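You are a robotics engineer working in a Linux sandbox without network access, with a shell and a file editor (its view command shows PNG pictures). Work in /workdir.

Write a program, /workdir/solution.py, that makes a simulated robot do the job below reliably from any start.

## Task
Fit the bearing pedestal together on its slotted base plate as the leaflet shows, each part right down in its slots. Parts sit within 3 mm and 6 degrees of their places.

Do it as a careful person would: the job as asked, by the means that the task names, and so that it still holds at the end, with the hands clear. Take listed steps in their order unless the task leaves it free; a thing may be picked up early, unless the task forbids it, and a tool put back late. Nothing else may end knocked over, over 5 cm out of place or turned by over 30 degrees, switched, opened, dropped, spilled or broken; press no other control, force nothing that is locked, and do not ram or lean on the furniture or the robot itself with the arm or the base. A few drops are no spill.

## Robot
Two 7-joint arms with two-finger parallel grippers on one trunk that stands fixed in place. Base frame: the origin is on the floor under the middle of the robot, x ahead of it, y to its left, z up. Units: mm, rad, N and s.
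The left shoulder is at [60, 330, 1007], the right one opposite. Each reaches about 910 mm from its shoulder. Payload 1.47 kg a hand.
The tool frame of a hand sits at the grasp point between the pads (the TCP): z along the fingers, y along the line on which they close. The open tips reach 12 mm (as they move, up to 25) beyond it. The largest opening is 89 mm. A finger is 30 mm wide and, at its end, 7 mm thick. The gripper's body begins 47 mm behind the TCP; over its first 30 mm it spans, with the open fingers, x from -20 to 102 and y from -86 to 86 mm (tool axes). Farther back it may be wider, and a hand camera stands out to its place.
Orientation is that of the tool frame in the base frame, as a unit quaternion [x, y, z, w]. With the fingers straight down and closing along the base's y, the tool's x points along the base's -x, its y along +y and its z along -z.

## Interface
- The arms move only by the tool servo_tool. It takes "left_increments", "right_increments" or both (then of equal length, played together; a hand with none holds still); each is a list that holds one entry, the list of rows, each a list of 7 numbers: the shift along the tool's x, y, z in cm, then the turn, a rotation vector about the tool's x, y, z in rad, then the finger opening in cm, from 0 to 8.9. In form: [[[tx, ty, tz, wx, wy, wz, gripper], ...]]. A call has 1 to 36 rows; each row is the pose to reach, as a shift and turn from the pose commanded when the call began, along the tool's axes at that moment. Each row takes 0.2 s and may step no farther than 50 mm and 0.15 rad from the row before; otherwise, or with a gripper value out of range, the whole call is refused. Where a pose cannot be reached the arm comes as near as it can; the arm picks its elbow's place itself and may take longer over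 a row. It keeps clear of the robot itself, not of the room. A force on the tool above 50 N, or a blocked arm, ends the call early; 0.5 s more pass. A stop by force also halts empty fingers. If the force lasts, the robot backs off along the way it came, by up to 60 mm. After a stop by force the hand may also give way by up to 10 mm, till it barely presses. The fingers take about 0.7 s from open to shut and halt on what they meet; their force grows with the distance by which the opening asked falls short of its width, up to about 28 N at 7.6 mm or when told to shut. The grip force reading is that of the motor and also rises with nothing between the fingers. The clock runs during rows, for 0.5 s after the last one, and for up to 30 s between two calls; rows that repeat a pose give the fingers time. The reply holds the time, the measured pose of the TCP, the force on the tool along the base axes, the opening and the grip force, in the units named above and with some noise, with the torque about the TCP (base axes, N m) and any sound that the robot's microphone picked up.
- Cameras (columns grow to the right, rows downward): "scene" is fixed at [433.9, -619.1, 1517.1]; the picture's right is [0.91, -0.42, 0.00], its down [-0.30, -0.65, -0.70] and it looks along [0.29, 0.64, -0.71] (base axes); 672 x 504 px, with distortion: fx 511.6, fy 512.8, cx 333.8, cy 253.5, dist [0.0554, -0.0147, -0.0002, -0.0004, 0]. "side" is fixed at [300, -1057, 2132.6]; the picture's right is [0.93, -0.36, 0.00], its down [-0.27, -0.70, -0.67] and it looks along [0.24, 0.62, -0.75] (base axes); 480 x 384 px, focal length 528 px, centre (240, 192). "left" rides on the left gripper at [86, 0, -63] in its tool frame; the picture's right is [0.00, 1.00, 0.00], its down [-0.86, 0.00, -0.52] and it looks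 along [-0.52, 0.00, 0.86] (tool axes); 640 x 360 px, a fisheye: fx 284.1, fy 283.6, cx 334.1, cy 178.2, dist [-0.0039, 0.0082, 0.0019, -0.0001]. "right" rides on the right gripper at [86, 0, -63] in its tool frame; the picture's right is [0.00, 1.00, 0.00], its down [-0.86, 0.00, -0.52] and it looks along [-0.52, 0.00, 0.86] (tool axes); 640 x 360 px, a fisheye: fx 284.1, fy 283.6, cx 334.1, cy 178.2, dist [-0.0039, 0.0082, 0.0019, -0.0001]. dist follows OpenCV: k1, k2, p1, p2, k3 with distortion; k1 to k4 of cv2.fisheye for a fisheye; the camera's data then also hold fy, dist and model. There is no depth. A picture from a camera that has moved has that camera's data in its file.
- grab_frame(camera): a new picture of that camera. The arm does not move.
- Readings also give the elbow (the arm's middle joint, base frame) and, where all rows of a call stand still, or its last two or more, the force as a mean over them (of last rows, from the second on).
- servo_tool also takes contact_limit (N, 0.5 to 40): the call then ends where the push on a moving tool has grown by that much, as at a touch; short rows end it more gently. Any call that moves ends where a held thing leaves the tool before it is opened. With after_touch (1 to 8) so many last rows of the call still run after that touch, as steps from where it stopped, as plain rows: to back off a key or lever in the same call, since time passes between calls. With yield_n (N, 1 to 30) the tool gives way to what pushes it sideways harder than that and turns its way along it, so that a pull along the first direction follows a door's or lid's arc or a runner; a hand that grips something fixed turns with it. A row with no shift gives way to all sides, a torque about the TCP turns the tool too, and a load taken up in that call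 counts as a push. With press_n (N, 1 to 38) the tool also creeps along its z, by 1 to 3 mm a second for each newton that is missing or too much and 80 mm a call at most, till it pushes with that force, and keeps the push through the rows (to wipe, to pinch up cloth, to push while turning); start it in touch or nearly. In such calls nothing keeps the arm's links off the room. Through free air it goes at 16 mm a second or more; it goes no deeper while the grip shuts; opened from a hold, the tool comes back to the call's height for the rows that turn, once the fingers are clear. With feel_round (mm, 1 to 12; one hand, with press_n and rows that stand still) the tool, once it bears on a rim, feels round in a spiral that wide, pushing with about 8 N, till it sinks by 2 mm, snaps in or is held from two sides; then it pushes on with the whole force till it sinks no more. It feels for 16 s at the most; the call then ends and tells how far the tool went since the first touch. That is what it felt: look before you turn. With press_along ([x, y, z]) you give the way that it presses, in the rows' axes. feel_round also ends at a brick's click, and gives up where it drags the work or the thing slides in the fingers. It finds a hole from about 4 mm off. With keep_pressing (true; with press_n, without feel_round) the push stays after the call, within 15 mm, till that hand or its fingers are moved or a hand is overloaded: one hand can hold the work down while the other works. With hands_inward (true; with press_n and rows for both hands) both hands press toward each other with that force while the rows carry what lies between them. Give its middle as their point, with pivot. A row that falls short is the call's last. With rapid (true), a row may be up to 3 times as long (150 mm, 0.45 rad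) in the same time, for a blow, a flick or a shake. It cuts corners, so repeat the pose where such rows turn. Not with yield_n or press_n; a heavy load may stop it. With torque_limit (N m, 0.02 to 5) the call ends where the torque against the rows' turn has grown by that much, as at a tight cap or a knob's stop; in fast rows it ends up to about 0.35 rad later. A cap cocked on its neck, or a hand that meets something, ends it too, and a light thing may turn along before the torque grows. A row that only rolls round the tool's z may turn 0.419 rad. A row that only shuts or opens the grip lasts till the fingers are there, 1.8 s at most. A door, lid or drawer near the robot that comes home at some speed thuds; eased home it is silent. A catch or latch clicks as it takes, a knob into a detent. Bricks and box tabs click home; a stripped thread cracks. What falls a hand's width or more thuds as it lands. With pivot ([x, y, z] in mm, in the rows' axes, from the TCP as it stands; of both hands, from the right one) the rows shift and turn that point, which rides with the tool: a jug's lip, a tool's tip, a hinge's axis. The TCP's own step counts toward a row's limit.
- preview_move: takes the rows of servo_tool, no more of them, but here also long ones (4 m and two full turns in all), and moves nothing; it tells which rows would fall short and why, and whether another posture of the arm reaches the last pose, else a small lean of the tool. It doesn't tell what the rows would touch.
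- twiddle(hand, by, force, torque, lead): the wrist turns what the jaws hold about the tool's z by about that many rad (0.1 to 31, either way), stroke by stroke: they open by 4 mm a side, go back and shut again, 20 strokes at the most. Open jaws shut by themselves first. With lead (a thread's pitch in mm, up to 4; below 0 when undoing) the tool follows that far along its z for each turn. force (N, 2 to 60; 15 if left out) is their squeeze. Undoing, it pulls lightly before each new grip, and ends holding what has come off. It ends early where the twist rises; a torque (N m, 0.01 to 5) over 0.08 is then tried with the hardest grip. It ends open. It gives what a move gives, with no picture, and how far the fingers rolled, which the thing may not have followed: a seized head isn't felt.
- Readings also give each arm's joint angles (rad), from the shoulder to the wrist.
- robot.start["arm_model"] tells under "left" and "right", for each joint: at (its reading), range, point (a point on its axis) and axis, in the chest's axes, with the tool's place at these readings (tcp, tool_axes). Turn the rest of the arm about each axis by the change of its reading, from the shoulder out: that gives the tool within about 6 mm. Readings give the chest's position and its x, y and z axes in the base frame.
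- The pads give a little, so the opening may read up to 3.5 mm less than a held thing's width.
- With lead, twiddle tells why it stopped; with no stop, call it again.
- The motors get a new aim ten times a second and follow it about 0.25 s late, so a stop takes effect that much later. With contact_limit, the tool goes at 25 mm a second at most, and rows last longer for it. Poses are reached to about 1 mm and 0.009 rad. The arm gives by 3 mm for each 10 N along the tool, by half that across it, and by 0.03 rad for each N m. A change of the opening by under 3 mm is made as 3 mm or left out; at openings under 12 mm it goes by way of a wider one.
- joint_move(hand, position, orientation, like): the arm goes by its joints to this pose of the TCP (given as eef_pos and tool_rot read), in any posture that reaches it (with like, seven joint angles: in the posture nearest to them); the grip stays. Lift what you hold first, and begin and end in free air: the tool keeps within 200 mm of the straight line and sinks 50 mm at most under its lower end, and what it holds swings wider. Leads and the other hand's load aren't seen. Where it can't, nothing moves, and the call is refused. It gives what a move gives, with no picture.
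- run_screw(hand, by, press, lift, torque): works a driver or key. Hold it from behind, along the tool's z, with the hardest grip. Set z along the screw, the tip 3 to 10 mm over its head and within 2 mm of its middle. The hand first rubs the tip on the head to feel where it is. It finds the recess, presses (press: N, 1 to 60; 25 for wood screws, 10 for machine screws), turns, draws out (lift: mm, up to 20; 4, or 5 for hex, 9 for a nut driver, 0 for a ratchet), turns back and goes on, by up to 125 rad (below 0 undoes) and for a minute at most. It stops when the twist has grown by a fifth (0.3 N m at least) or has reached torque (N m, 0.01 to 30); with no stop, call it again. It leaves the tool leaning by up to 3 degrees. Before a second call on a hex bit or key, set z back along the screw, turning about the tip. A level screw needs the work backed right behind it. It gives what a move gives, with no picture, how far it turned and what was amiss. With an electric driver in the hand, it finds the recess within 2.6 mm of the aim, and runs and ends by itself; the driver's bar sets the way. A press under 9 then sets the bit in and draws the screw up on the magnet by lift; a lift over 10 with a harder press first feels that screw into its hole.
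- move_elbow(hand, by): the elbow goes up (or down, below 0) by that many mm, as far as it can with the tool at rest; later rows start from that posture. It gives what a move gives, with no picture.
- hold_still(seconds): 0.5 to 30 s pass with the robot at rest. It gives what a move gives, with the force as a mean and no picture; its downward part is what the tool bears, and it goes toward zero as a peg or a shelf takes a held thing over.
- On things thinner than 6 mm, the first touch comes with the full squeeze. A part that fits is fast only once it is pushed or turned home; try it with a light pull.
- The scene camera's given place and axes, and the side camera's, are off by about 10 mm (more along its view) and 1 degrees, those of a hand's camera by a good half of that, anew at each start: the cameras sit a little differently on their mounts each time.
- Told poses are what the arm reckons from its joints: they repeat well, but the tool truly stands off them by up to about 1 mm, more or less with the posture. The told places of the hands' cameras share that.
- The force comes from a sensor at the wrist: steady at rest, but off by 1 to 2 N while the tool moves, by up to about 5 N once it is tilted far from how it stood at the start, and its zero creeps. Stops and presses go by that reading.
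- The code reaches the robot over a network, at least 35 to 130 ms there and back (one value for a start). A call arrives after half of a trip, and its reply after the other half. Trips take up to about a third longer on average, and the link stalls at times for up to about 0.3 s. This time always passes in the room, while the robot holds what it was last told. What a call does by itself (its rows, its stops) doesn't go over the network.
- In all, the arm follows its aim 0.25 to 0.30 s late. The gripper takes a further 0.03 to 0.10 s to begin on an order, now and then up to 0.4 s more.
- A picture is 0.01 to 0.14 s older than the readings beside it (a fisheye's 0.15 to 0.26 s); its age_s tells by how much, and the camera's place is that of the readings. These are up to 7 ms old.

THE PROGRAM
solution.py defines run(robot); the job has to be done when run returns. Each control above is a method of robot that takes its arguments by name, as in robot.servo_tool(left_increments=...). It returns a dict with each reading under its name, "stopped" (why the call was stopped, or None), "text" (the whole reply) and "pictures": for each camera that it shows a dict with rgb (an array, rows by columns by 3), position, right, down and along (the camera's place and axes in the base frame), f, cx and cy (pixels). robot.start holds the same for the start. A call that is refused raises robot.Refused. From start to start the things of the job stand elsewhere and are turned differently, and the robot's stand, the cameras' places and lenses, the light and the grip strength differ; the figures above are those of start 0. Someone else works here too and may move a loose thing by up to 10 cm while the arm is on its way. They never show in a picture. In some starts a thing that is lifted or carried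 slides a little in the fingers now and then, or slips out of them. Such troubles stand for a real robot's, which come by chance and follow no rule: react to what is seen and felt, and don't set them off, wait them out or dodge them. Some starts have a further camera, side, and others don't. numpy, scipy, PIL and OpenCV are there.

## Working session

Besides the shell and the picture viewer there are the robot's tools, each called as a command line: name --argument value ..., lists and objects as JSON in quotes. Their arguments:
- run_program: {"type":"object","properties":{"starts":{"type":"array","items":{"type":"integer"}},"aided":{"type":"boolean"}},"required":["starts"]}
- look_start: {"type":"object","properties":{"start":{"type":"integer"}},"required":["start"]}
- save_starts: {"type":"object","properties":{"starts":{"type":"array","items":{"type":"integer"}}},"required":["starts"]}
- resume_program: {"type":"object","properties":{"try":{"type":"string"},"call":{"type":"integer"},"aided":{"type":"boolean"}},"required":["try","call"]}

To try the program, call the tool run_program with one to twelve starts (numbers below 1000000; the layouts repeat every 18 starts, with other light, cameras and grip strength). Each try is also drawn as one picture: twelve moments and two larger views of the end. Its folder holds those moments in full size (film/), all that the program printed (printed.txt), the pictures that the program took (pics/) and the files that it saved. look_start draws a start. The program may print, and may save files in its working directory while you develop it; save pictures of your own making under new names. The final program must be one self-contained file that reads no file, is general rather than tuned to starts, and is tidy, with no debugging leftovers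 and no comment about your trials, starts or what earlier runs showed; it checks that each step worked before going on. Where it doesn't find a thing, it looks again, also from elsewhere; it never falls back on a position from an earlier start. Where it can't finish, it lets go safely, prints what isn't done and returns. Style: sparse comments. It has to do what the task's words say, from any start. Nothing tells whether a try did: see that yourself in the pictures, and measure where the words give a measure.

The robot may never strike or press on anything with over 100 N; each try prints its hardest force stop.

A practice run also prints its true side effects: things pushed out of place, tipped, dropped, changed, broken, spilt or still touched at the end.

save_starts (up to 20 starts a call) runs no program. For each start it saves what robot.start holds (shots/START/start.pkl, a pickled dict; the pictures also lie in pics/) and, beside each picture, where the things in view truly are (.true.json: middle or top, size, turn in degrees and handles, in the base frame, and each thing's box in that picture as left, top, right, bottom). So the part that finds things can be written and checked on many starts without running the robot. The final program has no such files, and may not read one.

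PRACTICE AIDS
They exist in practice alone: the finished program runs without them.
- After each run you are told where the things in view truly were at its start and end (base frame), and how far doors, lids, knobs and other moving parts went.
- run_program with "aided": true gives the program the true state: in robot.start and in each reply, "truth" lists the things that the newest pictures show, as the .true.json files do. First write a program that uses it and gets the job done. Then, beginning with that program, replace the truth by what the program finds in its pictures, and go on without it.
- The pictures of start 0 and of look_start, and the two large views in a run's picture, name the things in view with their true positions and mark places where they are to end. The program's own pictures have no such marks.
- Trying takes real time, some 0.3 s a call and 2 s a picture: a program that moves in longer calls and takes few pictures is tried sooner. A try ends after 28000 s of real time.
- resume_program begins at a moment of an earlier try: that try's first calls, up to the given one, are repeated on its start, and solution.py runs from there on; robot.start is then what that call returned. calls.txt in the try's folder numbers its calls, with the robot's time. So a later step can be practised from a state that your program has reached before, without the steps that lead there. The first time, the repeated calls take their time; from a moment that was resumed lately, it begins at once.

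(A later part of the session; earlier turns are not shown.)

```bash
cd /workdir; cat src/c_view.py
```

```text
# ---------------------------------------------------------------- pictures

def lookup(image, uv):
    return cv2.remap(np.float32(image), np.float32(uv), None, cv2.INTER_LINEAR)


def edge_gaps(image):
    """For each of eight directions, how many pixels away the next edge is."""
    image = cv2.GaussianBlur(np.float32(image), (0, 0), 0.8)
    gx, gy = (cv2.Sobel(image, cv2.CV_32F, *d) for d in ((1, 0), (0, 1)))
    edges = cv2.Canny(gx.astype(np.int16), gy.astype(np.int16), 18, 36, L2gradient=True) > 0
    turn = np.arctan2(2 * (gx * gy).sum(2), (gx * gx - gy * gy).sum(2))
    return np.array([cv2.distanceTransform(np.uint8(~edges | (np.cos(turn - k * np.pi / 4) < 0.75)), cv2.DIST_L2, 3)
                     .clip(0, 30).astype(np.float16) for k in range(8)])


def direction(u, v):
    return np.round(np.arctan2(v, u) * 8 / np.pi).astype(int) % 8


class View:
    """A hand camera's picture, with the pose of the tool and the opening when it was taken."""

    def __init__(self, picture, tcp, opening, hand):
        self.picture, self.opening, self.hand = picture, opening, hand
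        axes = square(np.c_[picture["right"], picture["down"], picture["along"]])
        self.tool = frame(tcp, axes @ NOMINAL_MOUNT[:3, :3].T)
        self.image = np.ascontiguousarray(picture["rgb"], np.uint8)
        self.height, self.width = self.image.shape[:2]

    @property
    def pose(self):
        return self.tool @ self.hand.mount

    def project(self, points):
        c = self.picture
        q = apply(inv(self.pose), points)
        r = np.hypot(q[..., 0], q[..., 1]) + 1e-9
        angle = np.minimum(np.arctan2(r, q[..., 2]), 1.6)
        scale = angle * np.polyval([*c["dist"][3::-1], 1], angle ** 2) / r
        return q[..., :2] * scale[..., None] * [c["f"], c["fy"]] + [c["cx"], c["cy"]]

    def mask(self):
        """0 at the rim of the picture, 1 on the fingers, 2 elsewhere."""
        v, u = np.mgrid[:self.height, :self.width]
        fingers = np.zeros(u.shape, np.uint8)
        for low, high in finger_boxes(self.opening):
            corners = np.array(list(itertools.product(*zip(low - 1.0, high + 1.0))))
            hull = cv2.convexHull(self.project(apply(self.tool, corners)).round().astype(np.int32))
            cv2.fillConvexPoly(fingers, hull, 1)
        mask = (np.hypot(u - self.picture["cx"], v - self.picture["cy"]) < 1.08 * self.picture["f"]) * (2 - fingers)
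        mask[:3] = mask[-3:] = mask[:, :3] = mask[:, -3:] = 0
        return mask

    def clear(self, uv, before_fingers=0):
        i = np.clip(uv + 0.5, 0, [self.width - 1, self.height - 1]).astype(int)
        return self.mask[i[..., 1], i[..., 0]] + before_fingers >= 2

    def shows(self, points):
        x, y, z = apply(inv(self.tool), points).T
        return self.clear(self.project(points), (x > 15.5) & (z < 100) & (np.abs(y) < self.opening / 2 + 3))

    def sees_edge_on(self, shape, pose):
        normal = (pose @ shape.prisms[0].place)[:3, 2]
        return shape is not BOSS and abs(unit(self.pose[:3, 3] - apply(pose, shape.middle)) @ normal) < 0.2

    def outlines(self):
        return edge_gaps(self.image)

    def stuff(self):
        """Three layers that tell where the picture has the colour of the table's top, of wood and of steel."""
        logs = np.log(cv2.GaussianBlur(np.float32(self.image), (0, 0), 1.0) + 4)
        tint = logs[..., ::2] - logs[..., 1:2]
        lit = tint[self.image.max(2) > 40]
        tint -= np.median(lit[lit[:, 0] < np.percentile(lit[:, 0], 30)], 0)
        bare, blue = np.linalg.norm(tint, axis=2) < 0.13, tint[..., 1] > 0
        return np.dstack([bare, ~bare & ~blue, ~bare & blue])

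    def trace(self, shape, pose, others=()):
        """The shape's edge points that can be seen, their pixels, and the normals there."""
        e, eye = shape.edges, apply(inv(pose), self.pose[:3, 3])
        sight = unit(eye - e[:, :3])
        one, two = (sight * e[:, 6:9]).sum(1), (sight * e[:, 9:12]).sum(1)
        e = e[(np.maximum(one, two) > 0) & ((e[:, 12] == 0) | (one * two < 0))]
        e = e[self.shows(apply(pose, e[:, :3]))]
        lifted = e[:, :3] + 0.4 * (e[:, 6:9] + e[:, 9:12])
        seen = ~shape.hides(lifted, eye)
        lifted = apply(pose, lifted)
        for other, at in others:
            if seen.any():
                seen[seen] = ~other.hides(apply(inv(at), lifted[seen]), apply(inv(at), self.pose[:3, 3]))
        e = e[seen]
        uv = self.project(apply(pose, e[:, :3]))
        along = self.project(apply(pose, e[:, :3] + e[:, 3:6])) - uv
        long = np.linalg.norm(along, axis=1) * np.linalg.norm(e[:, :3] - eye, axis=1) > 0.15 * self.picture["f"]
        return e[long, :3], uv[long], unit(along[long, ::-1] * [1, -1])

    def crossings(self, uv, normal, reach):
        """Offsets along the normals at which the picture has an edge, and each edge's contrast."""
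        s = np.arange(-reach - 1, reach + 1.1, 0.5)
        line = uv[:, None] + s[:, None] * normal[:, None]
        side = (normal[:, ::-1] * [1, -1])[:, None]
        linear = cv2.LUT(self.image, np.linspace(0, 1, 256, dtype=np.float32) ** 2.2)
        profile = sum(cv2.remap(linear, np.float32(line + k * side), None, cv2.INTER_CUBIC) for k in (-1, 0, 1)) / 3
        slope = np.linalg.norm(profile[:, 2:] - profile[:, :-2], axis=2)
        a, b, c = slope[:, :-2], slope[:, 1:-1], slope[:, 2:]
        contrast = b / (np.linalg.norm(profile[:, 2:-2], axis=2) + 0.01) ** 0.55
        offset = s[2:-2] + 0.25 * (a - c) / np.minimum(a - 2 * b + c, -1e-9)
        peak = (b >= a) & (b > c) & (contrast > 0.02)
        return np.where(peak, offset, 99.0), np.where(peak, contrast, 0.0)

    def slopes(self, points, pose):
        """How the pixels move with a small twist of the pose."""
        steps = np.r_[0.1, 0.1, 0.1, 1e-3, 1e-3, 1e-3]
        uv = self.project(apply(pose, points))
        return np.stack([(self.project(apply(pose @ twist(d), points)) - uv) / s
                         for d, s in zip(np.diag(steps), steps)], -1)


class Fit:
    """A pose, the share of the shape's visible edge points that lie on edges there, and how many are visible."""

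    def __init__(self, pose, share=0.0, count=0):
        self.pose, self.share, self.count = pose, share, count
        self.merit = (share - 0.25) * np.sqrt(count)
        self.sure = share > 0.62 and count > 110

    def beats(self, other):
        return self.share > max(other.share + 0.1, 0.53) and self.merit > other.merit


def agreement(shape, pose, views, others=(), explained=None):
    """explained holds, for each view, the edges that count neither way."""
    hits = []
    for view in views:
        _, uv, normal = view.trace(shape, pose, others)
        where = direction(*normal.T), *np.round(uv[:, ::-1]).astype(int).T
        hit = view.outlines[where] < 1.2
        hits.extend(hit[~(hit & explained[view][where])] if explained else hit)
    return Fit(pose, np.mean(hits), len(hits)) if len(hits) >= 12 else Fit(pose)


def search(shape, pose, views, spans, others=(), cell=1.5, keep=1):
    """The poses on a grid of twists (half widths in spans) whose edges lie best on the pictures' edges."""
    arms = [np.linalg.norm(np.cross(shape.points, axis), axis=1).max() for axis in (X, Y, Z)]
    steps = cell * np.r_[1, 1, 1, 1.4 / np.array(arms)]
    axes = [np.arange(-round(w / s), round(w / s) + 1) * s for w, s in zip(spans, steps)]
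    grid = np.stack(np.meshgrid(*axes, indexing="ij"), -1).reshape(-1, 6)
    turns = Rotation.from_rotvec(grid[:, 3:]).as_matrix()
    score, total = np.zeros(len(grid)), 0
    for view in views:
        points, _, normal = view.trace(shape, pose, others)
        if len(points) < 8:
            continue
        some = np.random.default_rng(0).permutation(len(points))[:120]
        points, normal = points[some], normal[some]
        way = direction(*normal.T)
        blur = max(1.2, 0.7 * cell * view.picture["f"] / np.linalg.norm(view.pose[:3, 3] - pose[:3, 3]))
        for part in np.array_split(np.arange(len(grid)), 1 + len(grid) // 2000):
            uv = view.project(apply(pose, points @ turns[part].transpose(0, 2, 1) + grid[part, None, :3]))
            i = np.clip(uv + 0.5, 0, [view.width - 1, view.height - 1]).astype(int)
            gap = view.outlines[way, i[..., 1], i[..., 0]].astype(np.float32)
            score[part] += np.exp(-0.5 * (gap / blur) ** 2).sum(1)
        total += len(points)
    score -= 1e-4 * max(total, 1) * np.linalg.norm(grid / steps, axis=1)
    block = score.reshape([len(a) for a in axes])
    peaks = np.flatnonzero(block == ndimage.maximum_filter(block, 3))
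    return [pose @ twist(grid[i]) for i in peaks[np.argsort(-score[peaks])[:keep]]]


def fit(shape, pose, views, slack, others=(), reaches=(4, 2.5, 1.5), prior=None):
    """Draws the shape's edges onto the pictures' edges; slack is how far each twist from the prior may go."""
    prior = pose if prior is None else prior
    stiffness = np.diag(1 / np.square(slack))
    for reach in reaches:
        rows = []
        for view in views:
            points, uv, normal = view.trace(shape, pose, others)
            if len(points):
                rows.append((np.einsum("ni,nij->nj", normal, view.slopes(points, pose)), *view.crossings(uv, normal, reach)))
        if sum(len(r[0]) for r in rows) < 12:
            return Fit(pose)
        J, offsets, contrast = (np.concatenate(r) for r in zip(*rows))
        trust = contrast / (contrast + 0.08)
        away, d, n = untwist(inv(prior) @ pose), np.zeros(6), np.arange(len(J))
        for width in np.geomspace(reach * 0.6, max(0.3, reach * 0.2), 8):
            miss = offsets - (J @ d)[:, None]
            weights = trust / (1 + (miss / width) ** 2) ** 2
            best = weights.argmax(1)
            miss, w = miss[n, best], weights[n, best]
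            weight = J.T @ (J * w[:, None])
            d += np.linalg.solve(weight + stiffness, J.T @ (w * miss) - stiffness @ (away + d))
        pose = pose @ twist(d)
    return agreement(shape, pose, views, others)


CELL = 2.5
GRID = np.stack(np.meshgrid(np.arange(300, 1100, CELL), np.arange(-720, 800, CELL), indexing="ij"), -1)


def cells(xy):
    return np.clip(np.round((xy - GRID[0, 0]) / CELL).astype(np.int32), 0, np.array(GRID.shape[:2]) - 1)


class Chart:
    """The table from above, put together from several views."""
    MARGIN = 100
    BARE, WOOD, STEEL = 8, 9, 10

    def __init__(self, views, table):
        self.views, self.table, self.levels = views, table, {}

    def level(self, height):
        """At this height above the table: eight layers of edges by their direction, and the three colours."""
        if height not in self.levels:
            points = np.dstack([GRID, np.full(GRID.shape[:2], self.table + height)])
            total, seen = 0.0, 1e-3
            for view in self.views:
                sight, uv = view.pose[:3, 3] - points, view.project(points)
                weight = np.float32(view.clear(uv) * sight[..., 2] ** 4 * 1e5 / (sight ** 2).sum(-1) ** 3)
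                weight = cv2.erode(weight, np.ones((3, 3), np.uint8))
                edges = np.exp(-0.5 * (np.float32(edge_gaps(lookup(view.image, uv))) / 1.2) ** 2)
                total = total + np.r_[edges, lookup(view.stuff, uv).transpose(2, 0, 1)] * weight
                seen = seen + weight
            self.levels[height] = total / seen
        return self.levels[height]

    def outline(self):
        _, labels = cv2.connectedComponents(cv2.erode(np.uint8(self.level(0)[self.BARE] > 0.6), np.ones((5, 5), np.uint8)))
        large = np.flatnonzero(np.bincount(labels.ravel())[1:] > 0.02 * labels.size) + 1
        return cv2.convexHull(np.float32(GRID[np.isin(labels, large)]))[:, 0]

    def match(self, loops, height, filling, yaws, keep):
        """Poses at this height at which the closed outlines lie on edges and the first one holds the filling."""
        edges = Prism(loops[0], 0, 1, loops[1:]).edges(4.0)
        edges = edges[edges[:, 8] > 0.5]
        edges = edges[np.linspace(0, len(edges) - 1, min(len(edges), 120)).astype(int)]
        inner = np.array([p for p in np.random.default_rng(0).uniform(loops[0].min(0), loops[0].max(0), (80, 2))
                          if cv2.pointPolygonTest(np.float32(loops[0]), tuple(p), False) > 0])[:30]
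        layers = np.pad(np.float32([*self.level(height)[:8], filling]), [(0, 0), (self.MARGIN,) * 2, (self.MARGIN,) * 2])
        rows, columns = filling.shape
        best, turn = np.zeros((2, rows, columns), np.float32)

        def mean(channels, points):
            total = np.zeros((rows, columns), np.float32)
            for k, (i, j) in zip(channels, np.round(points / CELL).astype(int) + self.MARGIN):
                total += layers[k, i:i + rows, j:j + columns]
            return total / len(points)

        for yaw in yaws:
            R = rot(Z, yaw)[:2, :2]
            normals = edges[:, 9:11] @ R.T
            score = mean(direction(normals[:, 1], normals[:, 0]), edges[:, :2] @ R.T) * mean([8] * len(inner), inner @ R.T) ** 2
            turn[score > best] = yaw
            best = np.maximum(best, score)
        peaks = np.argwhere((best == ndimage.maximum_filter(best, 9)) & (best > 0.03))
        peaks = peaks[np.argsort(-best[tuple(peaks.T)])[:keep]]
        return [flat(*GRID[i, j], self.table + height, turn[i, j]) for i, j in peaks]


class Traces:
    """The places above the table at which several views agree on edges of steel that no known thing accounts for."""
    LAYERS = 46

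    def __init__(self, views, scene):
        self.corner, self.explained = np.r_[GRID[0, 0], scene.table + CELL], {}
        inside = scene.on_table(GRID) > 5
        total, seen = np.zeros((2, *inside.shape, self.LAYERS), np.float32)
        for view in views:
            layers = self.strange(view, scene)
            for k in range(self.LAYERS):
                points = np.c_[GRID[inside], np.full(inside.sum(), self.corner[2] + k * CELL)]
                i = np.clip(view.project(points) + 0.5, 0, [view.width - 1, view.height - 1]).astype(int)
                weight = 1 / (1 + (((points - view.pose[:3, 3]) ** 2).sum(1) / 450 ** 2) ** 2)
                strange, telling = layers[i[:, 1], i[:, 0]].T * weight
                total[inside, k] += strange
                seen[inside, k] += telling
        self.field = (total / (seen + 0.7)) ** 3
        voxels = np.argwhere(self.field > 0.03)
        self.field[tuple(voxels[scene.gap(self.corner + voxels * CELL, scene.known()) < 1].T)] = 0

    def strange(self, view, scene):
        """Two layers: how near each pixel is to such an edge, and whether the view can tell."""
        edges, known = view.outlines == 0, np.zeros(view.outlines.shape, np.uint8)
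        telling = np.zeros(view.mask.shape, np.uint8)
        rim = np.linspace(scene.outline, np.roll(scene.outline, -1, 0), 40, axis=1).reshape(-1, 2)
        cv2.fillPoly(telling, [view.project(np.c_[rim, np.full(len(rim), scene.table)]).round().astype(np.int32)], 1)
        telling = cv2.erode(telling, np.ones((11, 11), np.uint8))
        for thing in scene.known():
            _, uv, normal = view.trace(thing.shape, thing.pose, scene.around(thing))
            for p, n in zip(uv, normal):
                a, b = (np.round(p + s * n[::-1] * [1, -1]).astype(int).tolist() for s in (3, -3))
                cv2.line(known[direction(*n)], a, b, 1, 4)
            if thing.kind is None:
                corners = view.project(apply(thing.pose, thing.shape.points)).round().astype(np.int32)
                cv2.fillConvexPoly(telling, cv2.convexHull(corners), int(thing is not scene.leaflet))
        telling &= view.mask == 2
        self.explained[view] = (known | np.roll(known, 1, 0) | np.roll(known, -1, 0) | 1 - telling) > 0
        steel = ndimage.binary_dilation(ndimage.binary_opening(view.stuff[..., 2]), iterations=2)
        strange = edges.any(0) & ~(edges & (known > 0)).any(0) & steel & (telling > 0)
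        gaps = cv2.distanceTransform(np.uint8(~strange), cv2.DIST_L2, 3)
        return np.dstack([np.exp(-0.5 * (gaps / 1.4) ** 2) * telling, telling])

    def score(self, field, points, R, p):
        scores = []
        for some in np.array_split(np.arange(len(p)), 1 + len(p) // 5000):
            i = ((points @ R[some].transpose(0, 2, 1) + p[some, None] - self.corner) / CELL + 0.5).astype(np.int32)
            sunk, i = i[..., 2] < -1, np.clip(i, 0, np.array(field.shape) - 1)
            scores.append((field[i[..., 0], i[..., 1], i[..., 2]] - sunk).mean(1))
        return np.concatenate(scores)

    def hunt(self, shape, keep=14, seeds=300000):
        """Poses, however tilted, that lay a plate's rim on the traces: drawn through three of them, then climbed."""
        rng, axes, size = np.random.default_rng(0), shape.prisms[0].place[:3, :3], np.linalg.norm(shape.half)
        rim = rng.permutation(shape.points[np.abs(shape.edges[:, 3:6] @ axes[:, 2]) < 0.5])[:80] - shape.middle
        strongest = np.argpartition(self.field.ravel(), -3000)[-3000:]
        cloud = self.corner + np.transpose(np.unravel_index(strongest, self.field.shape)) * CELL
        near = cKDTree(cloud).query_ball_point(cloud, size)
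        counts, near = np.array([len(n) for n in near]), np.concatenate(near)
        first = rng.integers(len(cloud), size=seeds)
        a, b = (cloud[near[np.cumsum(counts)[first] - 1 - rng.integers(counts[first])]] - cloud[first]
                + rng.normal(0, 0.5, (seeds, 3)) for _ in range(2))
        normal = unit(np.cross(a, b))
        along = unit(np.cross(normal, rng.normal(size=(seeds, 3))))
        R = np.stack([along, np.cross(normal, along), normal], 2) @ axes.T
        p = cloud[first] - (R @ rim[rng.integers(len(rim), size=seeds), :, None])[..., 0]
        soft = ndimage.gaussian_filter(ndimage.maximum_filter(self.field, 3), 1.0)
        arms = np.linalg.norm(shape.half * (1 - np.eye(3)), axis=1) / 1.3
        for field, count, scales in ((soft, 2500, np.geomspace(5, 2, 75)), (self.field, 1000, np.geomspace(2.5, 0.6, 150))):
            best = np.argsort(-self.score(field, rim[:40], R, p))[:count]
            R, p = R[best], p[best]
            values = self.score(field, rim, R, p)
            for scale in scales:
                step = rng.normal(0, scale, (count, 6)) * (rng.random((count, 6)) < 0.5)
                turned, moved = R @ Rotation.from_rotvec(step[:, 3:] / arms).as_matrix(), p + (R @ step[:, :3, None])[..., 0]
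                tried = self.score(field, rim, turned, moved)
                better = tried > values
                R[better], p[better], values[better] = turned[better], moved[better], tried[better]
        found = []
        for i in np.argsort(-values):
            if len(found) < keep and all(apart(frame(p[i], R[i]), other, size) > 12 for other in found):
                found.append(frame(p[i], R[i]))
        return [pose @ frame(-shape.middle) for pose in found]
```

```bash
cd /workdir; cat src/d_scene.py
```

```text
# ---------------------------------------------------------------- the things on the table

FLAT_SLACK = [10, 10, 1.5, 0.004, 0.004, 0.05]
FREE_SLACK = [10, 10, 10, 0.3, 0.3, 0.2]
SLOT_SLACK = [0.1, 0.1, 0.05, 0.003, 0.001, 0.003]
EDGE_ON_SLACK = [0.05, 0.5, 0.05, 0.01, 0.001, 0.005]
HALF_TURN = flat(0, 0, 0, np.pi)
LYING = frame(R=rot(Y, QUARTER)) @ frame(-5.5 * Z)
OVERTURNED = frame(R=rot(X, np.pi))


class Thing:
    """at is its pose in the frame of its holder (a board, the base plate or a hand), or else on the table."""

    def __init__(self, name, shape, at=None, holder=None, kind=None):
        self.name, self.shape, self.at, self.holder, self.kind = name, shape, at, holder, kind

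    @property
    def pose(self):
        return self.at if self.holder is None else self.holder.pose @ self.at

    @property
    def least_share(self):
        """How much of its edges has to show for it to count as seen."""
        return 0.38 if self.kind is BOSSES else 0.47

    def put(self, pose, holder=None):
        self.at, self.holder = pose if holder is None else inv(holder.pose) @ pose, holder


class Scene:
    def __init__(self):
        def part(kind, at=None, holder=None):
            return Thing(kind.name, kind.shape, at, holder, kind)

        self.table, self.outline = 740.0, None
        self.base, self.top, self.bosses = Thing("base plate", BASE), part(TOPS), [part(BOSSES), part(BOSSES)]
        self.large, self.small = Thing("large board", LARGE_BOARD), Thing("small board", SMALL_BOARD)
        self.rest, self.leaflet = Thing("plate rest", REST), Thing("leaflet", LEAFLET)
        self.things = [
            self.leaflet, self.base, self.large, self.small, self.top, self.rest, *self.bosses,
            *(part(WEBS, flat(0, y, 0), self.large) for y in (58, 8)),
            *(part(LUGS, flat(x, -52, 0, QUARTER), self.large) for x in (-80, -30)),
            *(part(RIBS, flat(x, 0, 0, QUARTER), self.small) for x in (-92, -40)),
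            *(part(GUSSETS, flat(x, 40 * s, 0, s * QUARTER), self.small) for x in (20, 80) for s in (1, -1))]

    def parts(self, holder):
        return [t for t in self.things if t.holder is holder]

    def whole(self, thing):
        return Group([(thing.shape, np.eye(4)), *((part.shape, part.at) for part in self.parts(thing))])

    def known(self, *but):
        """The things whose place is known, but for these and what they hold."""
        return [t for t in self.things if t not in but and t.holder not in but
                and t.at is not None and (t.holder is None or t.holder.pose is not None)]

    def around(self, *but):
        return [(t.shape, t.pose) for t in self.known(*but)]

    def loose(self):
        return [t for t in self.known() if t.kind and t.holder is None]

    def sits(self, part, place):
        return part.holder is self.base and np.linalg.norm(part.at[:3, 3] - place[:3, 3]) < 2.5

    def waiting(self, kind):
        return [t for t in self.things if t.kind is kind and not any(self.sits(t, p) for p in kind.places)]

    def open_places(self, kind):
        return [p for p in kind.places if not any(self.sits(t, p) for t in self.things)]

    def gap(self, points, things):
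        """How far each point is from the table and these things."""
        gaps = points[..., 2] - self.table
        for thing in things:
            local = apply(inv(thing.pose), points)
            near = (np.abs(local - thing.shape.middle) < thing.shape.half + 15).all(-1)
            if near.any():
                gaps[near] = np.minimum(gaps[near], thing.shape.distance(local[near]))
        return gaps

    def relief(self, placed):
        """How high these shapes stand above the table at each cell."""
        heights = np.zeros(GRID.shape[:2], np.float32)
        solids = [apply(pose @ p.place, np.array([(*xy, z) for xy in p.loops[0] for z in (p.low, p.high)]))
                  for shape, pose in placed for p in shape.prisms]
        for points in sorted(solids, key=lambda p: p[:, 2].max()):
            cv2.fillConvexPoly(heights, cv2.convexHull(cells(points[:, :2])[:, ::-1].copy()), points[:, 2].max() - self.table)
        return heights

    def vacancy(self, placed):
        """A function that tells how far places are from these shapes, as seen from above."""
        gaps = cv2.distanceTransform(np.uint8(self.relief(placed) == 0), cv2.DIST_L2, 5) * CELL
        return lambda xy: gaps[tuple(np.moveaxis(cells(xy), -1, 0))]

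    def on_table(self, xy):
        """How far inside the table's rim these places are."""
        inward = unit(np.roll(self.outline, -1, 0) - self.outline) @ [[0, 1], [-1, 0]]
        return (xy @ inward.T - (self.outline * inward).sum(1)).min(-1)

    def match(self, thing, pose, views, spans, slack, cell=1.5):
        shape, others = self.whole(thing), self.around(thing)
        return fit(shape, search(shape, pose, views, spans, others, cell)[0], views, slack, others)

    def best_views(self, views, pose, count):
        """The nearest views of this place, all by one hand."""
        def remoteness(view):
            sight = view.pose[:3, 3] - pose[:3, 3]
            return np.linalg.norm(sight) / unit(sight)[2]

        corners = pose[:3, 3] + np.c_[rect(0, 0, 24, 24), np.zeros(4)]
        views = sorted((v for v in views if v.shows(corners).all()), key=remoteness)
        by_hand = [[v for v in views if v.hand is hand] for hand in dict.fromkeys(v.hand for v in views)]
        return max(by_hand, key=lambda some: sum(1 / remoteness(v) for v in some[:3]), default=[])[:count]

    def confirm(self, part, views):
        """False where the views tell that the part is not in its slots; on a board it may lean in them."""
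        seen = fit(part.shape, part.pose, views, SLOT_SLACK, self.around(part), reaches=(1.5,))
        if part.holder is not self.base:
            leaning = self.match(part, part.pose, views, [0, 0, 0, 0.25, 0, 0], [0.1, 1, 0.3, 0.1, 0.002, 0.002])
            if leaning.beats(seen):
                seen = leaning
                part.put(seen.pose, part.holder)
        return seen.share > 0.42 or seen.count < 50

    def proud(self, part, views):
        """The pose of a fitted part where views from all sides show that it is not right down."""
        down = fit(part.shape, part.pose, views, SLOT_SLACK, self.around(part), reaches=(1.5,))
        up = self.match(part, shifted(part.pose, 4.5 * Z), views, [0, 0, 4.5, 0.1, 0.1, 0], [0.5, 0.5, 5, 0.1, 0.1, 0.01])
        rise = (apply(up.pose, part.shape.points) - apply(part.pose, part.shape.points))[:, 2].max()
        return up.pose if up.beats(down) and up.count > 50 and rise > 2.5 else None

    def guesses(self, thing, chart):
        half, loops = np.radians(np.arange(0, 180, 2.5)), thing.shape.prisms[0].loops
        inside = self.on_table(GRID) > -40
        if thing is not self.leaflet and self.leaflet.at is not None:
            x, y = ((GRID - self.leaflet.at[:2, 3]) @ self.leaflet.at[:2, :2]).transpose(2, 0, 1)
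            inside &= (x < -4) | (np.abs(y) > 215 + 0.5 * x)

        def match(outlines, height, colour, yaws, keep, allowed=True, anyway=0):
            return chart.match(outlines, height, chart.level(height)[colour] * inside * allowed + anyway, yaws, keep)

        if thing is self.leaflet:
            return match([rect(10, 0, 20, 420)], 0, Chart.STEEL, np.radians(np.arange(-45, 46, 1.5)), 6)
        if thing is self.base:
            return [pose @ turn for pose in match(loops, 8, Chart.STEEL, half, 3) for turn in (np.eye(4), HALF_TURN)
                    if turn is not HALF_TURN or self.parts(thing)]
        if thing in (self.large, self.small):
            return [shifted(pose, Z) @ turn for pose in match(loops[:1], 17, Chart.WOOD, half, 3) for turn in (np.eye(4), HALF_TURN)]
        if thing is self.top:
            return [pose for height in (8, 17, 25) for pose in match(loops, height, Chart.STEEL, half, 2)]
        relief = self.relief(self.around(thing))
        if thing is self.rest:
            under_top = self.relief([(t.shape, t.pose) for t in self.known() if t is self.top]) > 0
            return [shifted(pose, -Z) for pose in match([REST_OUTLINE], 17, Chart.WOOD, half, 4, relief == 0, 0.7 * under_top)]
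        found = []
        for ground, lower, upper in ((0, 17, 25), (8, 17, 33), (18, 33, 43), (76, 94, 101)):
            free = ndimage.binary_erosion(np.abs(relief - ground) < 3)
            if free.any():
                found += [shifted(pose, -18 * Z) for pose in match(loops, upper, Chart.STEEL, [0.0], 4, free)]
                for pose in match(loops[:1], lower, Chart.STEEL, [0.0], 2, free):
                    found.append(flat(*pose[:2, 3], self.table + ground + 18) @ OVERTURNED)
                    found += [flat(*pose[:2, 3], self.table + ground + 13, yaw) @ LYING for yaw in 2 * half[::9]]
        return found

    def settle(self, thing, pose, views, span):
        """Fits the thing to the views, starting within span of this pose."""
        if thing.kind is None:
            return self.match(thing, pose, views, [span, span, 0, 0, 0, 0.05], FLAT_SLACK, 2.0)
        if thing.kind is TOPS:
            return self.match(thing, pose, views, [span, span, 5, 0.42, 0.18, 0.05], FREE_SLACK, 2.5)
        if thing.kind is not BOSSES and all(view.sees_edge_on(thing.shape, pose) for view in views):
            return self.match(thing, pose, views, [0, 3, 0, 0, 0, 0], EDGE_ON_SLACK)
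        if thing.kind is not BOSSES:
            return self.match(thing, pose, views, [span, 2.5, span, 0, 0.05, 0], FREE_SLACK, 2.5)
        if abs(pose[2, 2]) > 0.5:
            return self.match(thing, pose, views, [span, span, 0, 0, 0, 0], [5, 5, 1, 0.02, 0.02, 0.01])
        return self.match(thing, pose, views, [0, span, span, 0.4, 0, 0], [1, 5, 5, 0.3, 0.02, 0.01])

    def candidates(self, thing, chart, hint=None):
        """The places all over the chart at which the thing may be, the likeliest first."""
        guesses = self.guesses(thing, chart) if thing.kind in (None, TOPS, BOSSES) else []
        fits = [self.settle(thing, pose, self.best_views(chart.views, pose, 3), 5 if thing.kind else 10) for pose in guesses]
        fits = [f for f in fits if thing.kind is None or self.rests(thing, f.pose)]
        if thing.kind and not any(f.sure for f in fits):
            traces, others = Traces(chart.views, self), self.around(thing)
            poses, fits = [f.pose for f in fits] + traces.hunt(thing.shape) + [hint] * (hint is not None), []
            for pose in poses:
                views = self.best_views(chart.views, pose, 4)
                pose = fit(thing.shape, pose, views, FREE_SLACK, others).pose
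                if self.rests(thing, pose):
                    fits.append(agreement(thing.shape, pose, views, others, traces.explained))
        return sorted((f for f in fits if f.share > 0.3), key=lambda f: -f.merit)

    def rests(self, part, pose):
        """Whether the part has room at this pose, and is borne so that it would stay there."""
        points = apply(pose, part.shape.points)
        gaps = self.gap(points, self.known(part))
        contacts = np.float32(points[gaps < 4, :2] - apply(pose, part.shape.middle)[:2])
        return np.mean(gaps < -1.5) < 0.2 and len(contacts) and cv2.pointPolygonTest(cv2.convexHull(contacts), (0, 0), True) > -12

    def adopt(self, thing, pose):
        """Takes the thing to be at this pose; a part that stands in a place on the base plate counts as fitted."""
        if thing.kind is TOPS and pose[2, 2] < 0:
            pose = pose @ frame(-8 * Z) @ OVERTURNED
        thing.put(pose)
        for place in self.open_places(thing.kind) if thing.kind and self.base.at is not None else ():
            goal = self.base.pose @ place
            if min(apart(goal @ turn, pose, 0 if thing.kind is BOSSES else 30) for turn in thing.kind.turns) < 2.2:
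                thing.at, thing.holder = place, self.base
```

```bash
cd /workdir; cat src/e_hand.py
```

```text
# ---------------------------------------------------------------- the arms

CLEAR, TRAVEL = 848.0, 890.0


class Trouble(Exception):
    """A step did not work."""


class Refusal(Trouble):
    """The robot found no way to make a move."""


def viewpoint(target, distance, azimuth, elevation):
    R = pointing(azimuth, np.radians(58.85 - elevation))
    return frame(target - R @ apply(NOMINAL_MOUNT, distance * Z), R)


def backed(pose, distance):
    """The tool's pose moved upward in the plane of its pads."""
    return shifted(pose, distance * unit(Z - pose[2, 1] * pose[:3, 1]))


class Chain:
    def __init__(self, start, name):
        model, origin, axes = start["arm_model"][name], np.array(start["chest position"]), np.array(start["chest axes"])
        self.at = np.array(model["at"])
        self.low, self.high = np.array(model["range"]).T
        self.points, self.axes = np.array(model["point"]) @ axes + origin, unit(np.array(model["axis"]) @ axes)
        self.tool = frame(np.array(model["tcp"]) @ axes + origin, square((np.array(model["tool_axes"]) @ axes).T))
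        self.sense = np.sign(self.axes[0, 2])

    def forward(self, q):
        R, t = np.tile(np.eye(3), (len(q), 1, 1)), np.zeros((len(q), 3))
        points, axes = [], []
        for point, axis, angle in zip(self.points, self.axes, (q - self.at).T[..., None, None]):
            points.append(R @ point + t)
            axes.append(R @ axis)
            K = np.cross(np.eye(3), axis)
            R = R + np.sin(angle) * (R @ K) + (1 - np.cos(angle)) * (R @ (K @ K))
            t = points[-1] - R @ point
        T = np.tile(np.eye(4), (len(q), 1, 1))
        T[:, :3, :3], T[:, :3, 3] = R, t
        return T @ self.tool, np.stack(points, 1), np.stack(axes, 1)

    def refine(self, poses, q, rounds=25):
        for _ in range(rounds):
            T, points, axes = self.forward(q)
            D = poses[:, :3, :3] @ T[:, :3, :3].transpose(0, 2, 1)
            turn = Rotation.from_quat(np.c_[D[:, 2, 1] - D[:, 1, 2], D[:, 0, 2] - D[:, 2, 0], D[:, 1, 0] - D[:, 0, 1],
                                            1.000001 + np.trace(D, axis1=1, axis2=2)]).as_rotvec()
            error = np.c_[(poses[:, :3, 3] - T[:, :3, 3]) / 300, turn]
            J = np.concatenate([np.cross(axes, T[:, None, :3, 3] - points) / 300, axes], 2)
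            step = (J @ np.linalg.solve(J.transpose(0, 2, 1) @ J + 1e-3 * np.eye(6), error[..., None]))[..., 0]
            q = q + step / np.maximum(1, np.abs(step).max(1, keepdims=True) / 0.5)
            q[:, 6] = (q[:, 6] + np.pi) % (2 * np.pi) - np.pi
            q[:, 3] = np.maximum(q[:, 3], 0.6)
        return q, np.linalg.norm(error, axis=1) * 300

    def strain(self, q):
        room = np.minimum(q - self.low, self.high - q).min(1)
        cost = (0.5 * q[:, 2] ** 2 + 0.1 * q[:, 4] ** 2 + 8 * np.maximum(0, 1.1 - q[:, 3]) ** 2
                + 12 * np.maximum(0, 0.45 - room) ** 2 + 2 * np.maximum(0, 0.4 - q[:, 5]) ** 2)
        return np.where((room > 0.1) & (np.abs(q[:, 2]) < 1.3), cost, np.inf)

    def room(self, poses):
        """How far within the arm's reach these poses lie."""
        out = poses[..., :3, 3] - 247 * poses[..., :3, 2] - self.points[0]
        along = (out * poses[..., :3, 2]).sum(-1)
        return 644 - np.hypot(along, np.sqrt(np.abs((out ** 2).sum(-1) - along ** 2)) - 76)

    def solve(self, poses):
        """An elbow-up posture for each pose, and its strain: infinite where the pose is out of reach."""
        poses = np.reshape(poses, (-1, 4, 4))
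        q, cost = np.zeros((len(poses), 7)), np.full(len(poses), np.inf)
        out = poses[:, :3, 3] - 247 * poses[:, :3, 2] - self.points[0]
        near, bearing = self.room(poses) > -5, np.arctan2(out[:, 1], out[:, 0])
        for swing in (0.0, 0.45, -0.45, 0.9, -0.9):
            todo = np.flatnonzero(near & (cost > 0.5 * swing ** 2 + 0.1))
            if len(todo):
                seeds = np.tile([0, 0.5, swing, 1.5, 0, 1.0, 0], (len(todo), 1))
                seeds[:, 0] = self.sense * bearing[todo] - 0.7 * swing
                seeds[:, 6] = np.arctan2(poses[todo, 1, 0], poses[todo, 0, 0]) - bearing[todo]
                seeds[:, 6] *= -self.sense
                found, error = self.refine(poses[todo], seeds)
                strain = np.where(error < 0.3, self.strain(found), np.inf)
                better = strain < cost[todo]
                q[todo[better]], cost[todo[better]] = found[better], strain[better]
        return q, cost


class Hand:
    def __init__(self, job, name):
        self.job, self.name = job, name
        self.chain = Chain(job.robot.start, name)
        self.side = 1 if name == "left" else -1
        self.mount = NOMINAL_MOUNT
        self.aim, self.order, self.grasp = self.pose, 89.0, None

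    def read(self, key):
        return np.array(self.job.reply[f"{self.name}_{key}"], float)

    @property
    def pose(self):
        return frame(self.read("eef_pos"), Rotation.from_quat(self.read("tool_rot")).as_matrix())

    @property
    def opening(self):
        return float(self.read("grip_width"))

    @property
    def load(self):
        return next(iter(self.job.scene.parts(self)), None)

    @property
    def hold(self):
        """The grasp as the load sits now."""
        return self.grasp._replace(pose=inv(self.load.at))

    @property
    def other(self):
        return self.job.hands[self.job.hands[0] is self]

    @property
    def home(self):
        place = (580, 480 * self.side, 960) if self.load else (380, 540 * self.side, 1030)
        return frame(place, pointing(-0.3 * self.side))

    def uses(self, grasps):
        return any(grasp is self.grasp for grasp in grasps)

    def follow(self, poses, opening=None, **options):
        """One servo call through these poses; tells why it stopped early, if it did."""
        self.order = self.order if opening is None else float(opening)
        rows = [[*(untwist(inv(self.aim) @ p) / [10, 10, 10, 1, 1, 1]).tolist(), self.order / 10] for p in poses]
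        stopped = self.job.call("servo_tool", **{f"{self.name}_increments": [rows]}, **options)
        line = unit(poses[-1][:3, 3] - self.aim[:3, 3])
        if stopped and "on the row's line" in stopped:
            self.aim = frame(self.aim[:3, 3] + line * (line @ (self.pose - self.aim)[:3, 3]), poses[-1][:3, :3])
        else:
            self.aim = self.pose if stopped or "press_n" in options or apart(self.pose, poses[-1]) > 15 else poses[-1]
        return stopped

    def slide(self, *poses, opening=None, step=30.0, **options):
        rows = [self.aim]
        for pose in poses:
            start, way = rows[-1], untwist(inv(rows[-1]) @ pose)
            count = np.ceil(max(np.linalg.norm(way[:3]) / step, np.linalg.norm(way[3:]) / 0.12))
            count = int(np.clip(count, 1, 35 // len(poses)))
            rows += [start @ twist(way * (i + 1) / count) for i in range(count)]
        return self.follow(rows[1:] + rows[-1:], opening, **options)

    def grip(self, opening):
        self.follow([self.aim] * 4, opening)

    def push(self, pose, force, step=2):
        """Moves toward the pose till something bears the push, twice over; tells whether something did."""
        return all(self.slide(pose, step=step, contact_limit=limit) for limit in (force, force + 2))

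    def feel(self):
        self.follow([self.aim] * 2, press_n=10, feel_round=3, press_along=(-self.aim[2, :3]).tolist())

    def caught(self):
        """Whether the plate in the fingers, lifted off what bears it, is held from both sides."""
        start, across, forces = shifted(self.pose, 1.5 * Z), self.aim[:3, 1], []
        for way in (3.5, -3.5):
            self.follow([start, shifted(start, way / 2 * across)] + [shifted(start, way * across)] * 4)
            forces.append(self.read("wrist_force") @ across)
        self.follow([start] * 3)
        self.job.note("caught", np.array(forces), self.read("wrist_force") @ across)
        rest = self.read("wrist_force") @ across
        return forces[1] - forces[0] > 4 and forces[0] + 0.7 < rest < forces[1] - 0.7

    @property
    def bulk(self):
        """Points of the gripper and its load."""
        points = gripper(26)[0]
        return np.vstack([points, apply(self.load.at, self.load.shape.points)]) if self.load else points

    def raised(self, pose, height):
        """The pose lifted till all of the gripper and its load is above this height."""
        return shifted(pose, Z * max(0.0, height - apply(pose, self.bulk)[:, 2].min()))

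    def overhead(self, pose):
        """The pose at travelling height, drawn toward the shoulder as far as reach demands, and a posture for it."""
        high = self.raised(pose, TRAVEL)
        inward = unit((self.chain.points[0] - high[:3, 3]) * [1, 1, 0])
        drawn = np.arange(0, 160, 10)
        poses = np.array([shifted(high, inward * d) for d in drawn])
        postures, strain = self.chain.solve(poses)
        if not np.isfinite(strain.min()):
            raise Trouble(f"the {self.name} arm can't get there")
        best = np.argmin(strain + 0.02 * drawn)
        return poses[best], postures[best]

    def swing(self, pose, posture, splits=2):
        """Goes by the joints, in stages where the direct way would stray or dip."""
        path = self.chain.forward(np.linspace(self.read("joint angles"), posture, 21))[0]
        ends = np.linspace(path[0], path[-1], 21)[:, :3, 3]
        bulk = self.bulk[::5] @ path[:, :3, :3].transpose(0, 2, 1) + path[:, None, :3, 3]
        stray = path[:, :3, 3] - ends
        lowest, farthest = bulk[..., 2].min(1), bulk[..., 0].max(1)
        if splits and (np.linalg.norm(stray, axis=1).max() > 130 or path[:, 2, 3].min() < ends[:, 2].min() - 35
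                       or lowest.min() < min(CLEAR + 10, lowest[0] - 5) or farthest.max() > max(820, *farthest[::20] + 30)):
            halfway = self.raised(frame(ends[10], path[10, :3, :3]), TRAVEL + 20)
            found, error = self.chain.refine(halfway[None], (self.read("joint angles") + posture)[None] / 2)
            if error[0] < 1 and (found > self.chain.low).all() and (found < self.chain.high).all():
                self.job.note("split", halfway, np.linalg.norm(stray, axis=1).max(), lowest.min(), farthest.max())
                self.swing(halfway, found[0], splits - 1)
                return self.swing(pose, posture, splits - 1)
            self.job.note("no split", error)
        stopped = self.job.call("joint_move", hand=self.name, position=pose[:3, 3].tolist(), like=posture.tolist(),
                                orientation=Rotation.from_matrix(pose[:3, :3]).as_quat().tolist())
        self.aim = self.pose if stopped else pose
        if stopped:
            raise Trouble(f"the {self.name} arm was stopped on its way")

    def jump(self, pose, posture):
        self.rise()
        try:
            self.swing(pose, posture)
        except Refusal:
            self.swing(*self.overhead(self.home))
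            self.swing(pose, posture)

    def rise(self):
        if self.raised(self.aim, TRAVEL)[2, 3] > self.aim[2, 3] + 3:
            self.slide(self.raised(self.aim, CLEAR), self.overhead(self.aim)[0])

    def travel(self, pose, opening=None):
        """Goes over everything to this pose; among the things, only as far as nothing is touched."""
        clear = self.raised(pose, CLEAR)
        if apart(clear, self.raised(self.aim, CLEAR), 100) > 20:
            self.job.make_way(self)
            self.jump(*self.overhead(pose))
        near = clear if self.aim[2, 3] > clear[2, 3] - 3 else self.aim
        if apart(self.aim, near) > 0.5 or opening not in (None, self.order):
            self.slide(near, opening=opening)
        if apart(self.aim, pose) > 0.5 and self.push(pose, 6, step=10):
            raise Trouble(f"the {self.name} hand met something")

    def retire(self):
        self.travel(self.home)

    def look(self):
        self.job.call("hold_still", seconds=0.5)
        if apart(self.aim, self.pose) > 2:
            self.aim = self.pose
        picture = self.job.robot.grab_frame(camera=self.name)["pictures"][self.name]
        return View(picture, self.read("eef_pos"), self.opening, self)
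```

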